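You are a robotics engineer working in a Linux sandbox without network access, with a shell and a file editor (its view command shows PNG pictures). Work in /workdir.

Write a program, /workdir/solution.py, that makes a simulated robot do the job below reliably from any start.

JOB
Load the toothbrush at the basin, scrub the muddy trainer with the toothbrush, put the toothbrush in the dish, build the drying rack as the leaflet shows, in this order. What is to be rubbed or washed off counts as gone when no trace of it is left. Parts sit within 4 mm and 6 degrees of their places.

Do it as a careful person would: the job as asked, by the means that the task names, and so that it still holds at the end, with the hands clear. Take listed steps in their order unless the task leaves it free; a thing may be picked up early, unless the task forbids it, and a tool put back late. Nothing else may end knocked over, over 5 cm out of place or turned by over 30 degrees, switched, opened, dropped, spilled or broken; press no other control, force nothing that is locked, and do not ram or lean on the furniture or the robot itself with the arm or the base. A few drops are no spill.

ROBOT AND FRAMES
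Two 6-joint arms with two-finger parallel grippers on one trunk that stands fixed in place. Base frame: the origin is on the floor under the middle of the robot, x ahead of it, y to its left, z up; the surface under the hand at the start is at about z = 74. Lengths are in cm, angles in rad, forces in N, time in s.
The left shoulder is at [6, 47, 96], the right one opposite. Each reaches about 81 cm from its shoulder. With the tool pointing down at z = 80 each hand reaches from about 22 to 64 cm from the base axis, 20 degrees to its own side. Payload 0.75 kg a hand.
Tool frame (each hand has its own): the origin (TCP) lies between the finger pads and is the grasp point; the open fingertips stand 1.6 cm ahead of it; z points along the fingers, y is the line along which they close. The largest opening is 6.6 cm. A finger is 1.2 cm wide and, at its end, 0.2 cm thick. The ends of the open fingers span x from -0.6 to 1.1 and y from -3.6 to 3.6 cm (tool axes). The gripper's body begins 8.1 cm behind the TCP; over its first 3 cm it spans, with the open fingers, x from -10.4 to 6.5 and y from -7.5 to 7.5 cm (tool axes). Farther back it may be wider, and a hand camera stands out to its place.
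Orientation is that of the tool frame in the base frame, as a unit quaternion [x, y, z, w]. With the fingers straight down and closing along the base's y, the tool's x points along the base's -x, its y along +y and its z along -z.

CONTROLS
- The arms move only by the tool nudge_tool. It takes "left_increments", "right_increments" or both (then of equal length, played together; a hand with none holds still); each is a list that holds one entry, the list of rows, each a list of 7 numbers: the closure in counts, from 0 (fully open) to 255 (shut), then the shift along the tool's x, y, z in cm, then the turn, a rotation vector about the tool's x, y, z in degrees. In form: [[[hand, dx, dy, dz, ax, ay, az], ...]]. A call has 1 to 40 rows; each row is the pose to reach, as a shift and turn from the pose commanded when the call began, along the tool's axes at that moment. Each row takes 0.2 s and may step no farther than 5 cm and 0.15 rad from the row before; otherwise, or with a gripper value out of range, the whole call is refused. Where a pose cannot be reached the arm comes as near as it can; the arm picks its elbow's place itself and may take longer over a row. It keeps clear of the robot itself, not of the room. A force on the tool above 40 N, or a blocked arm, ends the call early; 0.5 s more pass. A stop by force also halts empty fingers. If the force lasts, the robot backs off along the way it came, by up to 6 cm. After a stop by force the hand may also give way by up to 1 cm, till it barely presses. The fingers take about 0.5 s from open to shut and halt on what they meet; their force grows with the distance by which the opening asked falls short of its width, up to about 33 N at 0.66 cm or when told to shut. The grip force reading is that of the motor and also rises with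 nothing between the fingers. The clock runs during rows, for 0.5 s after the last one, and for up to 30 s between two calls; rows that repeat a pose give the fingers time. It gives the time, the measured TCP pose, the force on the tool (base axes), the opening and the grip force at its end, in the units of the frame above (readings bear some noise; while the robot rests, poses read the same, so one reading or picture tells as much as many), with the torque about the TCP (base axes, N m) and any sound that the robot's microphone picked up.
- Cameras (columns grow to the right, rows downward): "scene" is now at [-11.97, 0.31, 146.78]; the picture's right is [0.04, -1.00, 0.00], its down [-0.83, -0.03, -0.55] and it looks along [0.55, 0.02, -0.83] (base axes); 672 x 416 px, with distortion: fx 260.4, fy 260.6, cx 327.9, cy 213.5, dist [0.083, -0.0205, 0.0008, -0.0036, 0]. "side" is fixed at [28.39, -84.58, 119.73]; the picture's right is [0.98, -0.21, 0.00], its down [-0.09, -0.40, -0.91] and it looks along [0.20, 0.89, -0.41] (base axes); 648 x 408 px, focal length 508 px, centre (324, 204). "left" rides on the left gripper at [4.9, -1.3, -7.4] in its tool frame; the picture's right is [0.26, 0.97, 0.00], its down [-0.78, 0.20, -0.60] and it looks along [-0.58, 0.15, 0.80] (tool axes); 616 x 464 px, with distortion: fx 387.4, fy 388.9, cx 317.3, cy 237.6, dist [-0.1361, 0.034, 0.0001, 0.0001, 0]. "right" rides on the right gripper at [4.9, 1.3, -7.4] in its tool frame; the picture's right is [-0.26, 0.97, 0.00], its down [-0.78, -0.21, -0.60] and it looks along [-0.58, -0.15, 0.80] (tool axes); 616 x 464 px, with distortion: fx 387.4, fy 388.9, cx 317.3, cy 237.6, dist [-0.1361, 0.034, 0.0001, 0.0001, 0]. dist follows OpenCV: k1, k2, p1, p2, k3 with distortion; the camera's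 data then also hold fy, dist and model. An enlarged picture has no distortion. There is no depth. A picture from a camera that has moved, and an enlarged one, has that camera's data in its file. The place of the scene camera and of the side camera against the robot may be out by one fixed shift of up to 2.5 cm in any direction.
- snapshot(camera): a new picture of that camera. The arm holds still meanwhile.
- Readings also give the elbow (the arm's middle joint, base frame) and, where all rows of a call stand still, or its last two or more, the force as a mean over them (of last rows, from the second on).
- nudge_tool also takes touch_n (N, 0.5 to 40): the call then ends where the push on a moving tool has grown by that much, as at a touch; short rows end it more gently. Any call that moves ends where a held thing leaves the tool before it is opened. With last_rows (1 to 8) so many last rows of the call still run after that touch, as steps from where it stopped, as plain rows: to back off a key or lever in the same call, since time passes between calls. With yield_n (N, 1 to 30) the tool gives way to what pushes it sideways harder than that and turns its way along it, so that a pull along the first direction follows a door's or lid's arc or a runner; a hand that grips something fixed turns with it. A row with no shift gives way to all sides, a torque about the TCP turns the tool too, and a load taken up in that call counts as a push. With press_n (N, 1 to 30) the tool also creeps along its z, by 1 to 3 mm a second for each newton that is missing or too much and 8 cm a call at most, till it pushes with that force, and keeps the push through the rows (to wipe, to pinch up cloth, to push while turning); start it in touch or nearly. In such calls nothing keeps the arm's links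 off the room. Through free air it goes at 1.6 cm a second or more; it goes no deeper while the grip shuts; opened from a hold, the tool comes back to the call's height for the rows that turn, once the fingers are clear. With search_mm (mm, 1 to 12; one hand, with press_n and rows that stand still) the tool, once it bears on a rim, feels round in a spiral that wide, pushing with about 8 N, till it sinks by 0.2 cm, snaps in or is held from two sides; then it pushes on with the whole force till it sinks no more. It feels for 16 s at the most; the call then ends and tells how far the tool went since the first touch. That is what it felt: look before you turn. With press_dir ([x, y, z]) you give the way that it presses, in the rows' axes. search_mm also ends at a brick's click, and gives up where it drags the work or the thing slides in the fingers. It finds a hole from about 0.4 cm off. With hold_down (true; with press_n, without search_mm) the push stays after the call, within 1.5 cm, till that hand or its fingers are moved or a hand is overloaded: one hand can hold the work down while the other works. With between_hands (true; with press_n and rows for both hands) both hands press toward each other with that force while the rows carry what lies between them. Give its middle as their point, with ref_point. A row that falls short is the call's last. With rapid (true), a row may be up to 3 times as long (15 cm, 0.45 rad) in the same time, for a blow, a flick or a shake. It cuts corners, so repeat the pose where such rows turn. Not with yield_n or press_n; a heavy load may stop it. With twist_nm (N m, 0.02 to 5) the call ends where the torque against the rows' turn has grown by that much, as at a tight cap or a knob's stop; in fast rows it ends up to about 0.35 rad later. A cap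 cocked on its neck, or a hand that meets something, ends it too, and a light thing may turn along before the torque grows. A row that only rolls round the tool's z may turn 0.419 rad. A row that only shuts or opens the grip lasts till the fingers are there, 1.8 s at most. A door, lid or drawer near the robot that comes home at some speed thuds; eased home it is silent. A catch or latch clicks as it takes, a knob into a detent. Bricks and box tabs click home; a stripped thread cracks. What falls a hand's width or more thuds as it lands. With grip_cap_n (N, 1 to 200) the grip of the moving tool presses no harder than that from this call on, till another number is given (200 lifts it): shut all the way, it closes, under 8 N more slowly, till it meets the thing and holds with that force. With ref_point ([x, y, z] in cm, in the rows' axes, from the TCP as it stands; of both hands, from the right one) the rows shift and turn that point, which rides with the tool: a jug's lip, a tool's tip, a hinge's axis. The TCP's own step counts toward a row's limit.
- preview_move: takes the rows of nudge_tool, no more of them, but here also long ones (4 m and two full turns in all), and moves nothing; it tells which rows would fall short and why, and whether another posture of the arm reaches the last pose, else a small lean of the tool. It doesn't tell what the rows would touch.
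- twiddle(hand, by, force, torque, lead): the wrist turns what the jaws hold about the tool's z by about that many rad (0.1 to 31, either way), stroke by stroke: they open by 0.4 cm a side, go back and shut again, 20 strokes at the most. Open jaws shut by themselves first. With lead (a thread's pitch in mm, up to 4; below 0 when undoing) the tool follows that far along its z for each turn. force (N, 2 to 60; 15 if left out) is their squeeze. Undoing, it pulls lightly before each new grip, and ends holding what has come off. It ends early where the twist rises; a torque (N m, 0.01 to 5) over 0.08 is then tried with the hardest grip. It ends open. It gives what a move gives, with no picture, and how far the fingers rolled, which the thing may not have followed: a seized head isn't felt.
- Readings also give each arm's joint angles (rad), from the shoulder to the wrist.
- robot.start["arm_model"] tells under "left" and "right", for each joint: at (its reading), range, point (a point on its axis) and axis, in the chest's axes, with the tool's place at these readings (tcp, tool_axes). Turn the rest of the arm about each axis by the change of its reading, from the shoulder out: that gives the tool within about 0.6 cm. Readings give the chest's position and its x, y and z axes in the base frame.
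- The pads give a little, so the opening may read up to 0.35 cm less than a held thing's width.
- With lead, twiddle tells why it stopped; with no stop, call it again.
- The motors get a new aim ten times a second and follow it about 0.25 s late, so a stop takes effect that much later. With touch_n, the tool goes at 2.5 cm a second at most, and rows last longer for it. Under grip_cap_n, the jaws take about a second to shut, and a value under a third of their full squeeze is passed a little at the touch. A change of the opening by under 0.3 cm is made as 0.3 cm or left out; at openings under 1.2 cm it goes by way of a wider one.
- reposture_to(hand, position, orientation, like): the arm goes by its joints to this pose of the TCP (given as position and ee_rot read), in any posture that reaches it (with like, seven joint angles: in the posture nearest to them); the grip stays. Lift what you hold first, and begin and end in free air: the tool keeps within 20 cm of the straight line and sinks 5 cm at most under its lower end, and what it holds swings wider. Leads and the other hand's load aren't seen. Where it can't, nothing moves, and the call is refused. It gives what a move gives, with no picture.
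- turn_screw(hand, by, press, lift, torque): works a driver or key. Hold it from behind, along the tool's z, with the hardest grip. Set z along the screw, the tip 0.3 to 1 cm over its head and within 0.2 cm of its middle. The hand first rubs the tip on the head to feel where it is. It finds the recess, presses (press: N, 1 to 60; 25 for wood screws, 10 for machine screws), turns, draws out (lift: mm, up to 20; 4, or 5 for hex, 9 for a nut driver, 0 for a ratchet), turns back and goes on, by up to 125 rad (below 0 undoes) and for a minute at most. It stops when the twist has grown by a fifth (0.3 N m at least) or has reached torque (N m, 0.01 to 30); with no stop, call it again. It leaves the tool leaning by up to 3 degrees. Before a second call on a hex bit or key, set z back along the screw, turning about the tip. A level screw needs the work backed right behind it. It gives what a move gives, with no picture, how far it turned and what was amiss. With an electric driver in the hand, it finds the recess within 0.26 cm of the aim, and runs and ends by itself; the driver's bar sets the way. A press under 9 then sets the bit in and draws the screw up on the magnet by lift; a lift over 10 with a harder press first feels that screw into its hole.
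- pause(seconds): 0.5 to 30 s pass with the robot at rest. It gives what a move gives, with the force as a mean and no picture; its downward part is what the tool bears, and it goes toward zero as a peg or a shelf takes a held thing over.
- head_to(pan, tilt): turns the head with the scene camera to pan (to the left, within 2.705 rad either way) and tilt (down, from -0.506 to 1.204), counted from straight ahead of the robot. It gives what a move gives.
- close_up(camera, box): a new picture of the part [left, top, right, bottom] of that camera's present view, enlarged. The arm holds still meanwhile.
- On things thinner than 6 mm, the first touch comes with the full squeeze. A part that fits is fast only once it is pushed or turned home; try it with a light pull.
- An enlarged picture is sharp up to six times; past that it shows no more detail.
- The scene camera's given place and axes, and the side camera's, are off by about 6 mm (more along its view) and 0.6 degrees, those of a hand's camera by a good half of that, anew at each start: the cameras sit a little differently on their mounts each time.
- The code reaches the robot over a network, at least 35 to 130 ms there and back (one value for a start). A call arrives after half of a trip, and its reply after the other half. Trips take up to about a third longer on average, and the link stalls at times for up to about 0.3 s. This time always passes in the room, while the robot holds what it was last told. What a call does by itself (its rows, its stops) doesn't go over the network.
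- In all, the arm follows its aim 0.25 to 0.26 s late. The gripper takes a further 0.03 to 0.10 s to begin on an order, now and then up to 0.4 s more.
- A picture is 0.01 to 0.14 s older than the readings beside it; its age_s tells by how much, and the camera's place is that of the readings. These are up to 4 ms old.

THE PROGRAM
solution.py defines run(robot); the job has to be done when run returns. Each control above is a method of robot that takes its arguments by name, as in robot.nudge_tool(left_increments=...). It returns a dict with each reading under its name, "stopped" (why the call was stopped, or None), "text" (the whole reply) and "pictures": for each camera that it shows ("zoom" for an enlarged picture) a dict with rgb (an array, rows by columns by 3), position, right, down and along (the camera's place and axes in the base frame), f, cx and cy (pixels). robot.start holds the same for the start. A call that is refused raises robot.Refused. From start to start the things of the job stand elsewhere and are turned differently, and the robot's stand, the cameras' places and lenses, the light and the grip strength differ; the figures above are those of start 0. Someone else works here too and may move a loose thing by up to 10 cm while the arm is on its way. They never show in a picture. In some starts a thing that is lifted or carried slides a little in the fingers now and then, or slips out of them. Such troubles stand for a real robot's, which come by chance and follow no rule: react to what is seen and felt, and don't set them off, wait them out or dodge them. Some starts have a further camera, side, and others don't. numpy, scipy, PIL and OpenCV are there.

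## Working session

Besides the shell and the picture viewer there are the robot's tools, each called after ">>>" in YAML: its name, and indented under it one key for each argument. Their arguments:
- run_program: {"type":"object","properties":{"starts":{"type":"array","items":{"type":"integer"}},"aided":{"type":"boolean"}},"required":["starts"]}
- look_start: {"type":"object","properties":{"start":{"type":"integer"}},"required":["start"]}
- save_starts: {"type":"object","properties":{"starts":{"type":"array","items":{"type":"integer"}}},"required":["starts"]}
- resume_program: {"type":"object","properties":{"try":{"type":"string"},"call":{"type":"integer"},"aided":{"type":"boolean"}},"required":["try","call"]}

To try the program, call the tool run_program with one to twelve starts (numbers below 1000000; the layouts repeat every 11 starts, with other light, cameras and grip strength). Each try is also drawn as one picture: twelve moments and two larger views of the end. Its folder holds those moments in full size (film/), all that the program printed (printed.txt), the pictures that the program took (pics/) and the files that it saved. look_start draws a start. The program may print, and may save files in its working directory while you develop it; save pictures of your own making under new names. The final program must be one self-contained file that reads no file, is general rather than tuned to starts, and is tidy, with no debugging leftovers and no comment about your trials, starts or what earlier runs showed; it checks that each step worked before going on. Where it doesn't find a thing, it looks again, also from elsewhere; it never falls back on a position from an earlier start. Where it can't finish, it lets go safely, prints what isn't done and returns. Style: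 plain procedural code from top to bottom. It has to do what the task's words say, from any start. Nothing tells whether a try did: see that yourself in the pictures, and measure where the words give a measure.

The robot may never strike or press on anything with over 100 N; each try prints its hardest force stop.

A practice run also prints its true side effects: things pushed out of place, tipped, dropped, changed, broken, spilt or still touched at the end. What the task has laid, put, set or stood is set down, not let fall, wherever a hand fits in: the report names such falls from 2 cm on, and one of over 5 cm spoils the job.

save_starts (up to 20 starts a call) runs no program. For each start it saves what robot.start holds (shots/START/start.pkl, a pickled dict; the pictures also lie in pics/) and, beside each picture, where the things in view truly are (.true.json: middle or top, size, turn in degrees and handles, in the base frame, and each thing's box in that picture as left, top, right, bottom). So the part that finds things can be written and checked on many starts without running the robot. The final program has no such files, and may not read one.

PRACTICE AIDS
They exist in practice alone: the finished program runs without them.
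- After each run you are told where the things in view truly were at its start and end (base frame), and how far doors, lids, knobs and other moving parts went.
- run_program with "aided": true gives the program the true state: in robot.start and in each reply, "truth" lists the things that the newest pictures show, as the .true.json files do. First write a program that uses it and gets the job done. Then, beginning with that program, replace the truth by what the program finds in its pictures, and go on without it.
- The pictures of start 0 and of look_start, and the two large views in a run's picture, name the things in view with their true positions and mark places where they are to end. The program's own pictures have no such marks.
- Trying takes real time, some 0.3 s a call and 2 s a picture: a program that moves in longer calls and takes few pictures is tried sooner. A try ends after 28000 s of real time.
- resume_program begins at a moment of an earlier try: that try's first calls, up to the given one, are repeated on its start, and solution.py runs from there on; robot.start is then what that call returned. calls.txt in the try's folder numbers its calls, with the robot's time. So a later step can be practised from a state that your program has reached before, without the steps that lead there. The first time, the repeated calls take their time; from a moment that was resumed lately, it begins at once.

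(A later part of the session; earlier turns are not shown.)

View /workdir/m.png

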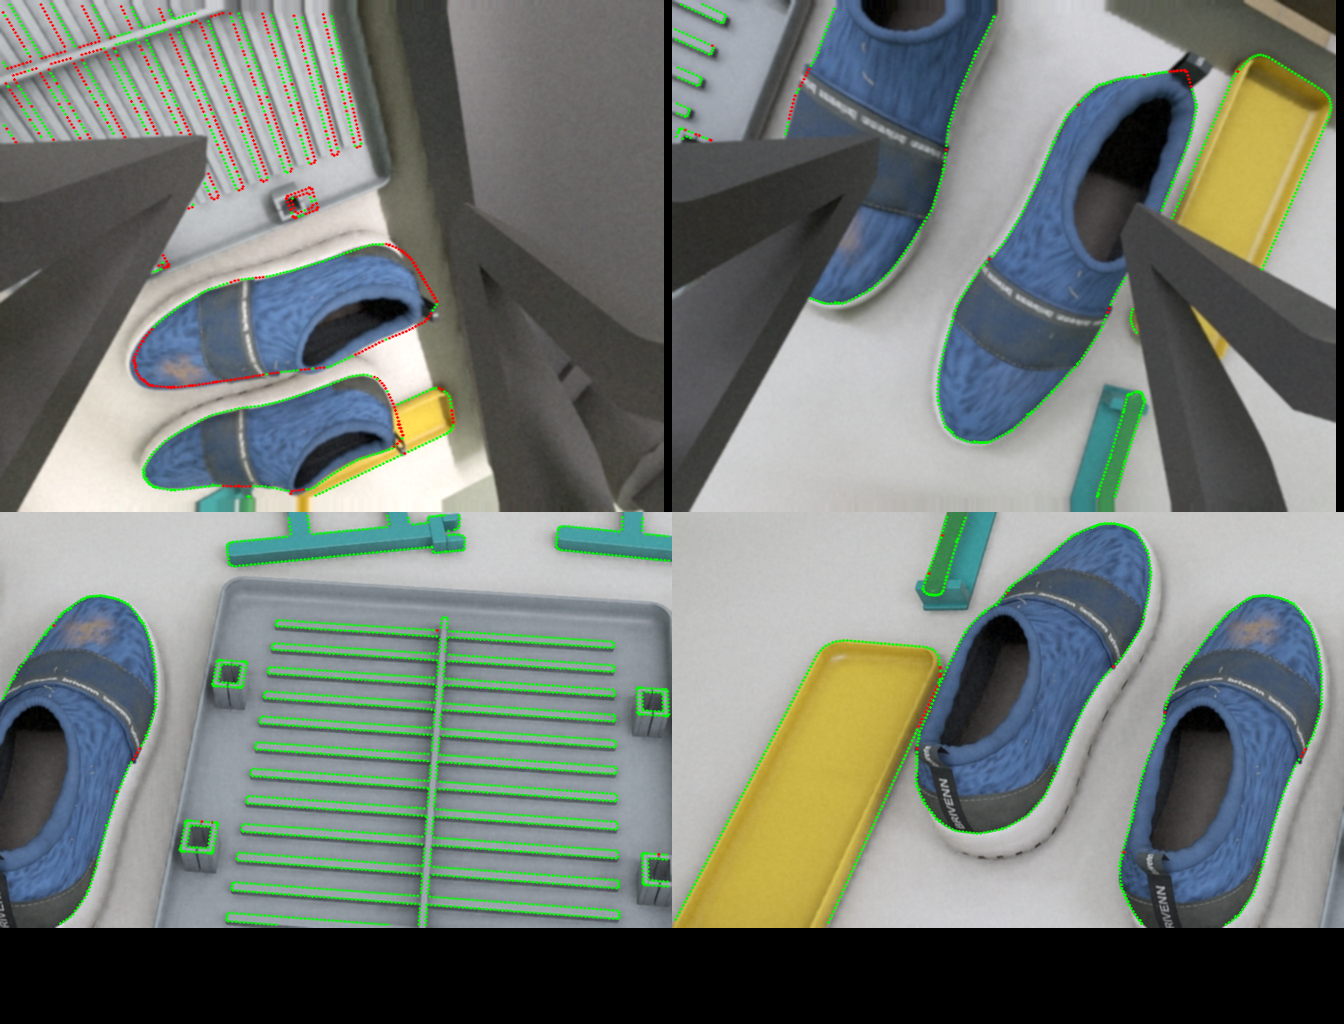

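```bash
cd /workdir; ls; ls dev; wc -l dev/*.py
```

```text
all_scene.png
dev
m.png
m2.png
mont.py
pics
runs
shots
solution.py
start0
ba1.py
ba2.py
ba_0.pkl
ba_6.pkl
ba_7.pkl
ba_all.pkl
cam.py
dv.py
fing.py
fric.py
kin.py
leaf.py
leaf_rect.png
p1_geom.py
p3_see.py
shapes_dev.py
theta.pkl
v1.py
   40 dev/ba1.py
   45 dev/ba2.py
   42 dev/cam.py
  106 dev/dv.py
   20 dev/fing.py
   32 dev/fric.py
   27 dev/kin.py
   29 dev/leaf.py
  123 dev/p1_geom.py
  220 dev/p3_see.py
   85 dev/shapes_dev.py
    6 dev/v1.py
  775 total
```

```bash
cd /workdir/dev; cat p1_geom.py p3_see.py
```

```text
import cv2
import numpy as np
from scipy import ndimage
from scipy.spatial.transform import Rotation

TABLE = 74.0
DEG = np.pi / 180
SIDE = {'left': -1.0, 'right': 1.0}


# ---------------------------------------------------------------- geometry

def turn(vector):
    return cv2.Rodrigues(np.array(vector, float))[0]


def turn_of(R):
    return Rotation.from_matrix(R).as_rotvec()


def rx(a):
    c, s = np.cos(a), np.sin(a)
    return np.array([[1, 0, 0], [0, c, -s], [0, s, c]])


def ry(a):
    c, s = np.cos(a), np.sin(a)
    return np.array([[c, 0, s], [0, 1, 0], [-s, 0, c]])


def rz(a):
    c, s = np.cos(a), np.sin(a)
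    return np.array([[c, -s, 0], [s, c, 0], [0, 0, 1]])


def pose(place=(0, 0, 0), R=np.eye(3)):
    T = np.eye(4)
    T[:3, :3], T[:3, 3] = R, place
    return T


def inverse(T):
    return pose(-T[:3, :3].T @ T[:3, 3], T[:3, :3].T)


def apply(T, points):
    return np.asarray(points, float) @ T[:3, :3].T + T[:3, 3]


def moved(T, step):
    """T shifted, and turned about its own origin, in base axes."""
    return pose(T[:3, 3] + step[:3], turn(step[3:]) @ T[:3, :3] if len(step) > 3 else T[:3, :3])


def gap(T, goal):
    """The step for which moved(T, step) is the goal."""
    return np.r_[goal[:3, 3] - T[:3, 3], turn_of(goal[:3, :3] @ T[:3, :3].T)]


def raised(T, height):
    return moved(T, [0, 0, height])


def heading(T):
    return np.arctan2(T[1, 0], T[0, 0])


def length(v):
    return float(np.linalg.norm(v))


def aim(yaw, pitch=0.0, lean=0.0):
    """Fingers down, then pitched ahead and leant to the left of the heading yaw; degrees."""
    return rz(yaw * DEG) @ ry(-pitch * DEG) @ rx(lean * DEG) @ np.diag([-1.0, 1.0, -1.0])


# ---------------------------------------------------------------- the arm's joints

UPPER_ARM = np.array([5.955, 0.0, 30.0])
FOREARM, WRIST_TO_TCP = 30.0, 19.99
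TOOL_AXES = np.array([[0, 0, 1.0], [0, 1, 0], [-1, 0, 0]])


def shoulder(hand):
    return np.array([6.0, -47.0 * SIDE[hand], 96.0])


def chain(hand, q):
    """The tool's pose, and each joint's place and axis, at the six joint angles q."""
    s = SIDE[hand]
    waist = rz(s * q[0])
    elbow = shoulder(hand) + waist @ ry(q[1]) @ UPPER_ARM
    fore = waist @ ry(q[1] + q[2] - np.pi / 2)
    wrist = elbow + fore[:, 0] * FOREARM
    rolled = fore @ rx(s * q[3])
    end = rolled @ ry(q[4]) @ rx(s * q[5])
    places = np.array([shoulder(hand), shoulder(hand), elbow, wrist, wrist, wrist])
    axes = np.array([s * waist[:, 2], waist[:, 1], waist[:, 1], s * fore[:, 0], rolled[:, 1], s * end[:, 0]])
    return pose(wrist + end[:, 0] * WRIST_TO_TCP, end @ TOOL_AXES), places, axes


def jacobian(hand, q):
    T, places, axes = chain(hand, q)
    return np.c_[np.cross(axes, T[:3, 3] - places), axes].T


def stretch(hand, T):
    """The distance from the shoulder to the wrist at this pose of the tool."""
    return length(T[:3, 3] - T[:3, 2] * WRIST_TO_TCP - shoulder(hand))


def joints_for(hand, T):
    s, upper = SIDE[hand], length(UPPER_ARM)
    w = T[:3, 3] - T[:3, 2] * WRIST_TO_TCP - shoulder(hand)
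    d = min(length(w), upper + FOREARM - 1e-6)
    bend = np.arctan2(UPPER_ARM[0], UPPER_ARM[2])
    waist = np.arctan2(w[1], w[0])
    lift = (np.pi / 2 - np.arctan2(w[2], np.hypot(w[0], w[1])) - bend
            - np.arccos(np.clip((upper ** 2 + d ** 2 - FOREARM ** 2) / (2 * upper * d), -1, 1)))
    elbow = np.pi + bend - np.arccos(np.clip((upper ** 2 + FOREARM ** 2 - d ** 2) / (2 * upper * FOREARM), -1, 1))
    M = (rz(waist) @ ry(lift + elbow - np.pi / 2)).T @ T[:3, :3] @ TOOL_AXES.T
    return np.array([s * waist, lift, elbow, s * np.arctan2(M[1, 0], -M[2, 0]),
                     np.arccos(np.clip(M[0, 0], -1, 1)), s * np.arctan2(M[0, 1], M[0, 2])])


# ---------------------------------------------------------------- fitting shapes to pictures

def camera_pose(picture):
    u, _, vt = np.linalg.svd(np.array([picture['right'], picture['down'], picture['along']], float).T)
    return pose(picture['position'], u @ vt)


def white_of(rgb):
    """The colour of the bright, nearly colourless parts of a picture: mostly the table."""
    pixels = cv2.blur(rgb, (5, 5))[::4, ::4].reshape(-1, 3).astype(float) + 1
    pixels = pixels[pixels.min(1) > np.percentile(pixels.min(1), 80)]
    return np.median(pixels, axis=0)


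def make_view(picture, body, mount, white=None):
    """A picture freed of distortion and colour cast; its camera lies at body['T'] @ mount."""
    rgb = picture['rgb']
    f, centre = np.array([picture['f'], picture.get('fy', picture['f'])]), np.array([picture['cx'], picture['cy']])
    image = rgb.astype(np.float32) / np.float32(white_of(rgb) if white is None else white)
    valid = np.ones(rgb.shape[:2], np.uint8)
    if 'dist' in picture:
        K = np.array([[f[0], 0, centre[0]], [0, f[1], centre[1]], [0, 0, 1]])
        margin = 24 if picture['dist'][0] < 0 else 0
        centre = centre + margin
        wide = np.array([[f[0], 0, centre[0]], [0, f[1], centre[1]], [0, 0, 1]])
        size = (rgb.shape[1] + 2 * margin, rgb.shape[0] + 2 * margin)
        maps = cv2.initUndistortRectifyMap(K, np.array(picture['dist'], float), None, wide, size, cv2.CV_32FC1)
        image = cv2.remap(image, *maps, cv2.INTER_LINEAR, borderMode=cv2.BORDER_REPLICATE)
        valid = cv2.remap(valid, *maps, cv2.INTER_NEAREST)
    valid = cv2.erode(valid, np.ones((7, 7), np.uint8), borderValue=0) > 0
    return dict(image=cv2.GaussianBlur(image, (0, 0), 0.8), valid=valid, f=f, centre=centre, body=body, mount=mount)


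def eye(view):
    return view['body']['T'] @ view['mount']


def project(view, points):
    local = apply(inverse(eye(view)), points)
    return local[..., :2] / np.maximum(local[..., 2:], 1e-3) * view['f'] + view['centre']


def rays(view, pixels):
    flat = (np.reshape(pixels, (-1, 2)) - view['centre']) / view['f']
    return np.c_[flat, np.ones(len(flat))] @ eye(view)[:3, :3].T


def on_level(view, pixels, z):
    origin, way = eye(view)[:3, 3], rays(view, pixels)
    return origin + way * ((z - origin[2]) / np.minimum(way[:, 2:], -1e-3))


def sample(image, pixels, outside=0):
    pixels = np.float32(pixels)
    index = np.rint(pixels).astype(int)
    inside = (index >= 0).all(-1) & (index[..., 0] < image.shape[1]) & (index[..., 1] < image.shape[0])
    index[~inside] = 0
    return np.where(inside, image[index[..., 1], index[..., 0]], outside)


def paint(view, things):
    """Draws the things far to near. Gives each pixel's thing and tint, and the outlines of the convex pieces."""
    height, width = view['valid'].shape
    to_camera = inverse(eye(view))
    pieces = []
    for number, thing in enumerate(things):
        T = to_camera @ thing['T']
        for layer, tint, own in thing['shape']:
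            local = apply(T, own)
            near = local[:, 2] < 1.0
            if near.all():
                continue
            if near.any():
                a, b = np.repeat(local[~near], near.sum(), 0), np.tile(local[near], ((~near).sum(), 1))
                local = np.r_[local[~near], a + (b - a) * (a[:, 2:] - 1.0) / (a[:, 2:] - b[:, 2:])]
            pixels = local[:, :2] / local[:, 2:] * view['f'] + view['centre']
            if (pixels.max(0) < 0).any() or (pixels.min(0) > (width, height)).any():
                continue
            hull = cv2.convexHull(np.float32(pixels), returnPoints=False)[:, 0]
            pieces.append((layer, -length(local.mean(0)), number, tint, pixels[hull], local[hull]))
    pieces.sort(key=lambda piece: piece[:2])
    labels = np.full((height, width), -1, np.int32)
    for _, _, number, tint, pixels, _ in pieces:
        cv2.fillConvexPoly(labels, np.int32(np.rint(pixels * 16)), number * len(TINTS) + tint, shift=4)
    return labels, [piece[2:] for piece in pieces]


def outline(view, things, spacing=6.0):
    """Points along the visible borders of the things: thing, tint, place in its own frame, pixel, normal, weight."""
    labels, pieces = paint(view, things)
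    pieces = [piece for piece in pieces if piece[1] not in (PLAIN, HIDING)]
    if not pieces:
        return None
    number, tint = (np.concatenate([np.full(len(piece[2]), piece[k]) for piece in pieces]) for k in (0, 1))
    a, A = (np.concatenate([piece[k] for piece in pieces]) for k in (2, 3))
    b, B = (np.concatenate([np.roll(piece[k], -1, 0) for piece in pieces]) for k in (2, 3))
    size = np.linalg.norm(b - a, axis=1) + 1e-9
    count = np.clip(np.ceil(size / spacing), 1, 600).astype(int)
    edge = np.repeat(np.arange(len(a)), count)
    s = ((np.arange(len(edge)) - np.repeat(np.cumsum(count) - count, count) + 0.5) / count[edge])[:, None]
    pixel = a[edge] + (b - a)[edge] * s
    normal = ((b - a) / size[:, None])[edge] @ np.array([[0, -1.0], [1, 0]])
    t = s * A[edge, 2:] / (s * A[edge, 2:] + (1 - s) * B[edge, 2:])
    place = apply(eye(view), A[edge] + (B - A)[edge] * t)
    number, tint = number[edge], tint[edge]
    keep = sample(view['valid'], pixel, False) & (sample(labels, pixel - normal, -1) == number * len(TINTS) + tint)
    for reach in (2.0, 3.5):
        beyond = sample(labels, pixel + reach * normal, -1)
        keep &= (beyond < 0) | ((beyond % len(TINTS) != tint) & ~np.isin(beyond % len(TINTS), MASKING))
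    own = np.empty_like(place)
    for k, thing in enumerate(things):
        own[number == k] = apply(inverse(thing['T']), place[number == k])
    weight = np.minimum(size / count, spacing)[edge]
    return dict(number=number[keep], tint=tint[keep], own=own[keep], pixel=pixel[keep], normal=normal[keep],
                weight=weight[keep]) if keep.any() else None


def find_borders(view, points, span):
    """How far along each normal the picture has the border of that tint, and whether it has one."""
    steps = np.arange(-span - 1.0, span + 1.01, 0.5)
    where = np.float32(points['pixel'][:, None] + steps[None, :, None] * points['normal'][:, None])
    colours = cv2.remap(view['image'], where[..., 0], where[..., 1], cv2.INTER_LINEAR, borderMode=cv2.BORDER_REPLICATE)
    profile = np.einsum('nsc,nc->ns', colours, TINTS[points['tint'], :3])
    fall = (profile[:, :-2] - profile[:, 2:]) / TINTS[points['tint'], 3:]
    steps = steps[1:-1]
    peak = (fall[:, 1:-1] >= fall[:, :-2]) & (fall[:, 1:-1] > fall[:, 2:]) & (fall[:, 1:-1] > 1)
    merit = peak * np.minimum(fall[:, 1:-1], 6) * np.exp(-0.5 * (steps[1:-1] / (0.7 * span)) ** 2)
    best, rows = merit.argmax(1) + 1, np.arange(len(fall))
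    before, top, after = fall[rows, best - 1], fall[rows, best], fall[rows, best + 1]
    shift = 0.25 * (before - after) / np.minimum(before - 2 * top + after, -1e-6)
    return steps[best] + np.clip(shift, -0.5, 0.5), merit.max(1) > 0


def fit(views, things, free, spans=(12, 8, 5, 3, 3), only=None):
    """Moves the free bodies, each given with the spread of its present pose, till the outlines fit the pictures.

    Gives, for each thing, the length of outline in view (pixels) and the share of it that fits, and the covariance.
    """
    bodies = [body for body, _ in free]
    start = [body['T'].copy() for body in bodies]
    prior = np.concatenate([1 / np.maximum(spread, 1e-6) ** 2 for _, spread in free]) if free else np.zeros(0)
    slot = {id(body): 6 * k for k, body in enumerate(bodies)}
    used = np.array([only is None or any(thing is one for one in only) for thing in things])
    normal_matrix = np.diag(prior)
    for span in spans:
        seen, good, terms = np.zeros(len(things)), np.zeros(len(things)), []
        for view in views:
            points = outline(view, things)
            if points is None:
                continue
            offset, found = find_borders(view, points, span)
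            seen += np.bincount(points['number'], points['weight'], len(things))
            good += np.bincount(points['number'], points['weight'] * (found & (np.abs(offset) < 1.8)), len(things))
            found &= used[points['number']]
            points = {key: value[found] for key, value in points.items()}
            terms.append((view, points, points['pixel'] + offset[found, None] * points['normal']))
        for _ in range(3 if free else 0):
            normal_matrix = np.diag(prior)
            pull = prior * np.concatenate([gap(body['T'], T) for body, T in zip(bodies, start)])
            for view, points, target in terms:
                miss, rows, depth = border_terms(view, things, points, target, slot)
                noise = np.hypot(0.6, 0.02 * view['f'][0] / depth)
                trust = points['weight'] / 40 / noise ** 2 / (1 + (miss / np.maximum(0.3 * span, noise)) ** 2) ** 2
                normal_matrix = normal_matrix + (rows.T * trust) @ rows
                pull = pull + rows.T @ (trust * miss)
            step = np.linalg.solve(normal_matrix, pull)
            for k, body in enumerate(bodies):
                body['T'] = moved(body['T'], step[6 * k:6 * k + 6])
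    return dict(seen=seen, share=good / np.maximum(seen, 1), cover=np.linalg.inv(normal_matrix) if free else None)


def border_terms(view, things, points, target, slot):
    """Each border point's miss in pixels, and how the bodies' steps change it."""
    poses = np.array([thing['T'] for thing in things])[points['number']]
    place = np.einsum('nij,nj->ni', poses[:, :3, :3], points['own']) + poses[:, :3, 3]
    camera = eye(view)
    local = apply(inverse(camera), place)
    flat, depth = local[:, :2] / local[:, 2:], local[:, 2]
    miss = ((target - flat * view['f'] - view['centre']) * points['normal']).sum(1)
    scaled = points['normal'] * view['f'] / depth[:, None]
    way = np.c_[scaled, -(scaled * flat).sum(1)] @ camera[:3, :3].T
    rows = np.zeros((len(place), 6 * len(slot)))
    for k, thing in enumerate(things):
        if id(thing) in slot:
            mine, at = points['number'] == k, slot[id(thing)]
            rows[mine, at:at + 6] += np.c_[way[mine], np.cross(place[mine] - thing['T'][:3, 3], way[mine])]
    if id(view['body']) in slot:
        at = slot[id(view['body'])]
        rows[:, at:at + 6] -= np.c_[way, np.cross(place - view['body']['T'][:3, 3], way)]
    return miss, rows, depth


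def border_strength(view, points, pixels, blur):
    """How well borders of the points' tints lie at these trial pixels (trials by points by 2), from 0 to 1."""
    total = np.zeros(len(pixels))
    for tint in np.unique(points['tint']):
        mine = points['tint'] == tint
        plane = cv2.GaussianBlur(view['image'] @ np.float32(TINTS[tint, :3]), (0, 0), blur)
        fall = -sum(sample(cv2.Sobel(plane, cv2.CV_32F, 1 - k, k) / 8, pixels[:, mine]) * points['normal'][mine, k]
                    for k in (0, 1))
        total += np.clip(fall * blur / TINTS[tint, 3] / 4, -0.5, 1) @ points['weight'][mine]
    return total / points['weight'].sum()


def sweep(view, things, degrees):
    """Turns the view's camera by up to so many degrees about each axis to where the outlines fit best."""
    points = outline(view, things, 12.0)
    if points is None:
        return
    way = np.c_[(points['pixel'] - view['centre']) / view['f'], np.ones(len(points['pixel']))]
    best = np.zeros(3)
    for span, step, blur in ((degrees, 1.0, 3.5), (1.0, 0.34, 2.0)):
        ticks = np.arange(-span, span + 0.1, step) * DEG
        trials = best + np.stack(np.meshgrid(ticks, ticks, ticks[::2]), -1).reshape(-1, 3)
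        turned = way @ Rotation.from_rotvec(trials).as_matrix()
        pixels = turned[..., :2] / turned[..., 2:] * view['f'] + view['centre']
        best = trials[border_strength(view, points, pixels, blur).argmax()]
    view['body']['T'] = eye(view) @ pose(R=turn(best)) @ inverse(view['mount'])
```

```bash
cd /workdir/dev; cat shapes_dev.py dv.py
```

```text
TEAL, WOOD, CLOTH, RED, YELLOW, GREEN, SOLE, LIT, BLACK, PLAIN, HIDING = range(11)
MASKING = (BLACK, HIDING)
TINTS = np.array([[-1, 1, 0, .015], [1, 0, -1, .02], [-1, 0, .4, .02], [1, -.5, -.5, .03], [.5, .5, -1, .03],
                  [0, 1, -1, .015], [0, 0, -1, .025], [.33, .33, .33, .008], [-.33, -.33, -.33, .025],
                  [0, 0, 0, 1], [0, 0, 0, 1]])
def box(xs, ys, zs):
    return np.array([[x, y, z] for x in xs for y in ys for z in zs], float)
def ring(radius, count=16):
    a = np.arange(count) * 2 * np.pi / count
    return radius * np.c_[np.cos(a), np.sin(a)]
def rounded(half_x, half_y, radius, z):
    corner = ring(radius, 16)
    return np.c_[corner + np.sign(ring(1, 16) @ [[1, .1], [-.1, 1]]) * (half_x - radius, half_y - radius), np.full(16, z)]
def rounded(half_x, half_y, radius, z):
    return np.array([[sx * (half_x - radius + radius * np.cos(a)), sy * (half_y - radius + radius * np.sin(a)), z]
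                     for sx in (-1, 1) for sy in (-1, 1) for a in np.linspace(0, np.pi / 2, 4)])
def loft(sections, tint, layer=0):
    return [(layer, tint, np.r_[a, b]) for a, b in zip(sections, sections[1:])]
def tray_shape(t):
    rw, rl, rh, dw, dl, dh, ox, oy, ix, iy, sh, pitch = t
    s = [(-4, PLAIN, np.r_[rounded(14.7, 14.7, 1.4, 0), rounded(15, 15, 1.6, 1.6)])]
    s += [(-3, LIT, box((x * pitch - rw, x * pitch + rw), (-rl, rl), [rh])) for x in np.arange(-6, 7)]
    s += [(-2, PLAIN, box((-12.5, 12.5), (-.2, .2), (.3, 1.6))), (-1, LIT, box((-dl, dl), (-dw, dw), [dh]))]
    for x in (-6, 6):
        for y in (-13.2, 13.2):
            s.append((-2, PLAIN, box((-1.1, 1.1), (-.95, .95), (.3, 2.8)) + (x, y, 0)))
            for k in (-1, 1):
                s += [(-1, LIT, box((-ox, ox), (k * iy, k * oy), [sh]) + (x, y, 0)), (-1, LIT, box((k * ix, k * ox), (-oy, oy), [sh]) + (x, y, 0))]
    return s
def frame_shape(t):
    lw, th, z1, z2, top, bw, gapw, r1, r2, rh, rt, ch, lead = t
    s = [(0, TEAL, box((-5.5, 5.5), (-rt, rt), (z - rh, z + rh))) for z in (r1, r2)]
    for x in (-6, 6):
        ys = (-th, th)
        s += [(0, TEAL, np.r_[box((x - lw + ch, x + lw - ch), ys, [0]), box((x - lw, x + lw), ys, (.3, 7))]),
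              (0, TEAL, box((x - lw, x + lw), ys, (6.9, z1 + .1))), (0, TEAL, box((x - bw, x + bw), ys, (z1, z2)))]
        s += [(0, TEAL, np.r_[box((x + k * gapw, x + k * bw), ys, (z2 - .1, top - .45)), box((x + k * lead, x + k * bw), ys, [top])]) for k in (-1, 1)]
    return s
def rail_shape(t):
    r, c, a, b = t
    s = loft([np.insert(ring(r, 24), 1, y, 1) for y in np.linspace(-14, 14, 5)], WOOD)
    return s + [(0, TEAL, box((-c, c), (k * a, k * b), (-c, c))) for k in (-1, 1)]
def insole_shape(t, m=1):
    t = np.reshape(t, (-1, 3))
    return loft([box([x], (m * a, m * b), [.4]) for x, a, b in t], SOLE)
def shoe_shape(t, m=1):
    t = np.reshape(t, (-1, 15))
    secs = [np.c_[np.full(7, r[0]), m * r[1:8], r[8:]] for r in t]
    soles = [np.array([[r[0] * 1.03, m * (y + e), z] for y, e, zz in ((r[1], -.35, r[8]), (r[7], .35, r[14])) for z in (0, zz)]) for r in t]
    return loft(secs, CLOTH) + loft(soles, PLAIN, -.5)
def brush_shape(t):
    t = np.reshape(t, (-1, 4))
    return loft([np.c_[np.full(12, x), ring(1, 12) * (w, h) + (0, z)] for x, w, z, h in t], GREEN, .2)
def basin_shape(t):
    return [(0, RED, np.concatenate([np.c_[ring(r, 48), np.full(48, z)] for r, z in np.reshape(t, (-1, 2))]))]
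def dish_shape(t):
    a, b, r, h, a0, b0 = t
    return [(-1, YELLOW, np.r_[rounded(a, b, r, h), rounded(a0, b0, r, 0)])]
def rest_shape(t):
    return [(-1, PLAIN, box((-6.5, 6.5), (-1.5, 1.5), (0, 2.2)))]
def finger_shape(t, width):
    xa, xb, tt, zt, xa2, xb2, th2, th3, y0, y1, cx, cz, cr, c0, c1 = t
    s = []
    for k in (-1, 1):
        y = lambda d: k * (width / 2 + d)
        s.append((1, BLACK, np.r_[box((xa, xb), (y(y0), y(tt)), [zt]), box([xa2], (y(y1), y(th3)), [-5.5]), box([xb2], (y(y1), y(th2)), [-5.5])]))
        s.append((2, BLACK, np.concatenate([np.insert(ring(cr, 16) + (cx, cz), 1, y(d), 1) for d in (c0, c1)])))
    return s
def shoe_init():
    X = [-12.4, -11.9, -11, -9.5, -7.5, -5, -2.5, -.5, 2, 4.5, 7, 9, 10.6, 11.7, 12.4]
    lo = np.interp(X, [-12.4, -11.9, -11, -10, -8, -4, -2, 0, 2, 4, 6, 8, 10, 11, 12, 12.4], [4.9, 3.8, 2.8, 2.3, 2.05, 2.1, 2.1, 1.85, 1.4, 1.2, 1.3, 1.6, 2.3, 2.9, 3.9, 4.6]) - 5.6
    hi = np.interp(X, [-12.4, -11.9, -11, -10, -8, -4, -2, 0, 2, 4, 6, 8, 10, 11, 12, 12.4], [6.1, 7.2, 8.3, 8.8, 9.2, 9.3, 9.4, 9.6, 9.9, 10, 9.8, 9.3, 8.4, 7.6, 6.4, 5.6]) - 5.6
    zb = np.interp(X, [-12, -3, 4, 9, 12.4], [2.8, 2.5, 2, 2.1, 2.5]); H = np.interp(X, [-12.4, -11.9, -11, -9.5, -6, -2.5, -.5, 4.5, 9, 11.7, 12.4], [6, 8.8, 9, 8.3, 7.3, 8.1, 8, 6, 4.6, 3.6, 2.9])
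    u = np.array([-1, -.92, -.58, 0, .58, .92, 1]); v = np.array([0, .45, .87, 1, .87, .45, 0])
    return np.array([np.r_[x, (a + b) / 2 + u * (b - a) / 2, z + (h - z) * v] for x, a, b, z, h in zip(X, lo, hi, zb, H)])
THETA = dict(tray=[.22, 11.17, .7, .17, 12.47, 1.6, 1.07, .92, .8, .68, 2.8, 2.0], frame=[.7, .6, 14.2, 15.2, 16.5, 1.3, .65, 5.2, 12.2, .7, .5, .2, 1.0], rail=[.6, .9, 14, 15.2],
    insole=np.array([[-11.05, -.6, .4], [-10.7, -1.4, 1.3], [-10, -2.05, 2], [-9, -2.45, 2.45], [-7.5, -2.6, 2.65], [-5, -2.6, 2.75], [-2.5, -2.55, 2.95], [-.5, -2.7, 3.3], [1.5, -3.2, 3.65], [3.5, -3.75, 3.9], [5.5, -4.05, 4], [7, -4.05, 3.85], [8.5, -3.85, 3.45], [10, -3.35, 2.7], [11.2, -2.6, 1.7], [11.9, -1.8, .7], [12.2, -1, -.2]]),
    shoe=shoe_init(), brush=np.array([[-9.15, .15, .4, .1], [-8.7, .5, .4, .3], [-7.5, .63, .35, .4], [-4, .6, .35, .4], [-1, .55, .35, .38], [1.5, .36, .4, .3], [4, .24, .48, .22], [5.5, .25, .5, .2], [6.5, .55, .5, .22], [7.8, .56, .5, .22], [8.8, .42, .5, .2], [9.15, .15, .5, .1]]),
    basin=[4.5, 0, 5.9, 1.3, 6.8, 3.3, 7.5, 6.1], dish=[11.25, 4, 1.2, 1.6, 10.9, 3.7], rest=[0.], finger=[-.5, .6, .2, 1.6, -2.4, 2.3, 2.7, 2.7, 0, .1, 2.9, -5.6, 1.0, .1, 2.6])
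THETA = {k: np.array(v, float).ravel() for k, v in THETA.items()}
import os, pickle
if os.path.exists('/workdir/dev/theta.pkl'): THETA.update(pickle.load(open('/workdir/dev/theta.pkl', 'rb')))
def shape_of(th, t=None):
    t = THETA[th['kind']] if t is None else t
    return globals()[th['kind'] + '_shape'](t, *th.get('args', ()))
for f in ('p1_geom.py', 'shapes_dev.py', 'p3_see.py'): exec(compile(open('/workdir/dev/' + f).read(), f, 'exec'))
np.set_printoptions(precision=2, suppress=True, linewidth=200)
def mk(kind, T, name, *args):
    th = dict(kind=kind, T=T, name=name, args=args); th['shape'] = shape_of(th); return th
def truth_things(truth):
    out = []; seen = set()
    for t in truth:
        n = t['name']
        if 'centre' not in t or 'yaw' not in t or (n, tuple(t['centre'])) in seen: continue
        seen.add((n, tuple(t['centre']))); c = np.array(t['centre']); a = t['yaw'] * DEG; g = np.r_[c[:2], TABLE]
        if n == 'rack tray': out.append(mk('tray', pose(g, rz(a + np.pi / 2)), n))
        if n == 'side frame': out.append(mk('frame', pose(c, rz(a - np.pi / 2) @ rx(np.pi / 2)) @ pose([0, 0, -8.25]), n))
        if n == 'cross rail': out.append(mk('rail', pose(c, rz(a + np.pi / 2)), n))
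        if 'washed insole' in n: out.append(mk('insole', pose(c, rz(a)) @ pose([4.85, -(.3 if 'left' in n else -.3), -.2]), n, 1 if 'left' in n else -1))
        if 'trainer' in n: out.append(mk('shoe', pose(g, rz(a)), n, 1 if 'washed' in n else -1))
        if n == 'toothbrush': out.append(mk('brush', pose(c + [0, 0, .03], rz(a)), n))
        if n == 'basin': out.append(mk('basin', pose(g), n))
        if n == 'dish': out.append(mk('dish', pose(g, rz(a + np.pi / 2)), n))
        if n == 'brush rest': out.append(mk('rest', pose(g, rz(a + np.pi / 2)), n))
    return out
def nominal_mount(h):
    s = SIDE[h]; a = np.array([-4.9, -1.3 * s, 7.4 - .6]); 
    return MOUNT[h].copy()
def overlay(view, things, span=4, gain=1.0, scale=1):
    im = np.clip(200 * gain * np.maximum(view['image'], 0) ** .8, 0, 255).astype(np.uint8)
    im = cv2.resize(im, None, fx=scale, fy=scale)
    p = outline(view, things, 4.0)
    if p is not None:
        off, f = find_borders(view, p, span)
        for q, o, ff in zip(p['pixel'], off, f):
            cv2.circle(im, tuple(np.int32(np.rint(((q + .5) * scale - .5) * 8))), 6, (0, 255, 0) if ff and abs(o) < 1.8 else (255, 0, 0), -1, cv2.LINE_AA, 3)
    return im
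def show(ims, n=2, name='/workdir/m.png'):
    if not isinstance(ims, list): ims = [ims]; n = 1
    h = max(i.shape[0] for i in ims); w = max(i.shape[1] for i in ims); W = np.zeros((h * ((len(ims) + n - 1) // n), w * n, 3), np.uint8)
    for k, i in enumerate(ims): W[k // n * h:k // n * h + i.shape[0], k % n * w:k % n * w + i.shape[1]] = i
    cv2.imwrite(name, W[:, :, ::-1])
def read_pose(r, h): return pose(r[h + '_position'], Rotation.from_quat(r[h + '_ee_rot']).as_matrix())
def indexed(view, things, pts):
    """for each outline point: vertex pair and fraction, by nearest hull edge (own frame)"""
    ia = np.zeros(len(pts['own']), int); ib = ia.copy(); tt = np.zeros(len(ia))
    for k, th in enumerate(things):
        m = np.where(pts['number'] == k)[0]
        if not len(m) or not th.get('vary'): continue
        V = np.concatenate([p[2] for p in th['shape']]); uv = project(view, apply(th['T'], V)); o = 0; E = []
        dep = apply(inverse(eye(view)) @ th['T'], V)[:, 2]
        for _, tint, P in th['shape']:
            if tint < PLAIN:
                if dep[o:o + len(P)].min() > 1:
                    h = cv2.convexHull(np.float32(uv[o:o + len(P)]), returnPoints=False)[:, 0] + o; E.append(np.c_[h, np.roll(h, -1)])
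                elif len(P) <= 12: E.append(np.array([(o + i, o + j) for i in range(len(P)) for j in range(i)]))
            o += len(P)
        if not E: continue
        E = np.concatenate(E); A = V[E[:, 0]]; D = V[E[:, 1]] - A; X = pts['own'][m]
        t = np.clip(((X[:, None] - A) * D).sum(-1) / ((D * D).sum(-1) + 1e-12), 0, 1)
        d = np.linalg.norm(A + t[..., None] * D - X[:, None], axis=-1); j = d.argmin(1)
        ia[m], ib[m], tt[m] = E[j, 0], E[j, 1], t[np.arange(len(m)), j]
    return ia, ib, tt
def bundle(scenes, free, kinds, spans, reg=None, verbose=True):
    """scenes: list of (view, things); free: [(body, spread)]; kinds: {kind: prior sigma array}"""
    bodies = [b for b, _ in free]; start = [b.setdefault('T0', b['T'].copy()) for b in bodies]
    prior = np.concatenate([1 / np.maximum(s, 1e-6) ** 2 for _, s in free] + [np.zeros(0)]); slot = {id(b): 6 * k for k, b in enumerate(bodies)}
    n0 = len(prior); off = {}; n = n0
    for k in kinds: off[k] = n; n += len(THETA[k])
    t0 = {k: THETA[k].copy() for k in kinds}
    allth = {id(t): t for _, ts in scenes for t in ts}.values()
    for span in spans:
        dV = {}
        for th in allth:
            th['shape'] = shape_of(th); th['vary'] = th['kind'] in kinds; key = (th['kind'], th['args'])
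            if th['vary'] and key not in dV:
                V = np.concatenate([p[2] for p in th['shape']]); t = THETA[th['kind']]
                dV[key] = np.stack([(np.concatenate([p[2] for p in shape_of(th, t + 1e-3 * e)]) - V) / 1e-3 for e in np.eye(len(t))], -1)
        H = np.zeros((n, n)); g = np.zeros(n); H[:n0, :n0] = np.diag(prior)
        if n0: g[:n0] = prior * np.concatenate([gap(b['T'], T) for b, T in zip(bodies, start)])
        for k in kinds:
            i = np.arange(len(THETA[k])) + off[k]; w = 1 / np.maximum(np.broadcast_to(kinds[k], i.shape), 1e-5) ** 2; H[i, i] += w; g[i] += w * (t0[k] - THETA[k])
            if reg and k in reg: A, b0 = reg[k]; H[np.ix_(i, i)] += A.T @ A; g[i] += A.T @ (b0 - A @ THETA[k])
        res = {}
        for view, things in scenes:
            if 'prep' in view: view['prep']()
            pts = outline(view, things)
            if pts is None: continue
            o, f = find_borders(view, pts, span); pts = {k: v[f] for k, v in pts.items()}; o = o[f]
            if not len(o): continue
            loc = {id(b): 6 * k for k, b in enumerate([b for b in [view['body']] + things if id(b) in slot])}
            idx = np.concatenate([np.arange(6) + slot[i] for i in loc] + [np.zeros(0, int)])
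            miss, rows, depth = border_terms(view, things, pts, pts['pixel'] + o[:, None] * pts['normal'], loc)
            cam = eye(view); place = np.array([things[k]['T'] for k in pts['number']]); X = np.einsum('nij,nj->ni', place[:, :3, :3], pts['own']) + place[:, :3, 3]
            l = apply(inverse(cam), X); sc = pts['normal'] * view['f'] / l[:, 2:]; way = np.c_[sc, -(sc * l[:, :2] / l[:, 2:]).sum(1)] @ cam[:3, :3].T
            ia, ib, tt = indexed(view, things, pts); S = np.zeros((len(o), n - n0))
            for k, th in enumerate(things):
                m = pts['number'] == k
                res.setdefault(th['kind'], []).append((miss * depth / view['f'][0])[m])
                if th['vary'] and m.any():
                    D = dV[(th['kind'], th['args'])]; Dp = D[ia[m]] * (1 - tt[m])[:, None, None] + D[ib[m]] * tt[m][:, None, None]
                    S[m, off[th['kind']] - n0:off[th['kind']] - n0 + D.shape[-1]] = np.einsum('ni,nik->nk', way[m] @ th['T'][:3, :3], Dp)
            rows = np.c_[rows, S]; idx = np.r_[idx, np.arange(n0, n)]
            noise = np.hypot(.6, .02 * view['f'][0] / depth); w = pts['weight'] / 40 / noise ** 2 / (1 + (miss / np.maximum(.5 * span, noise)) ** 2) ** 2
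            H[np.ix_(idx, idx)] += (rows.T * w) @ rows; g[idx] += rows.T @ (w * miss)
        d = np.linalg.solve(H, g)
        for k, b in enumerate(bodies): b['T'] = moved(b['T'], d[6 * k:6 * k + 6])
        for k in kinds: THETA[k] = THETA[k] + d[off[k]:off[k] + len(THETA[k])]
        if verbose: print(span, {k: round(float(np.median(np.abs(np.concatenate(v)))), 3) for k, v in res.items() if len(np.concatenate(v))}, flush=True)
    for th in allth: th['shape'] = shape_of(th)
def save_theta(): pickle.dump(THETA, open('/workdir/dev/theta.pkl', 'wb'))
```

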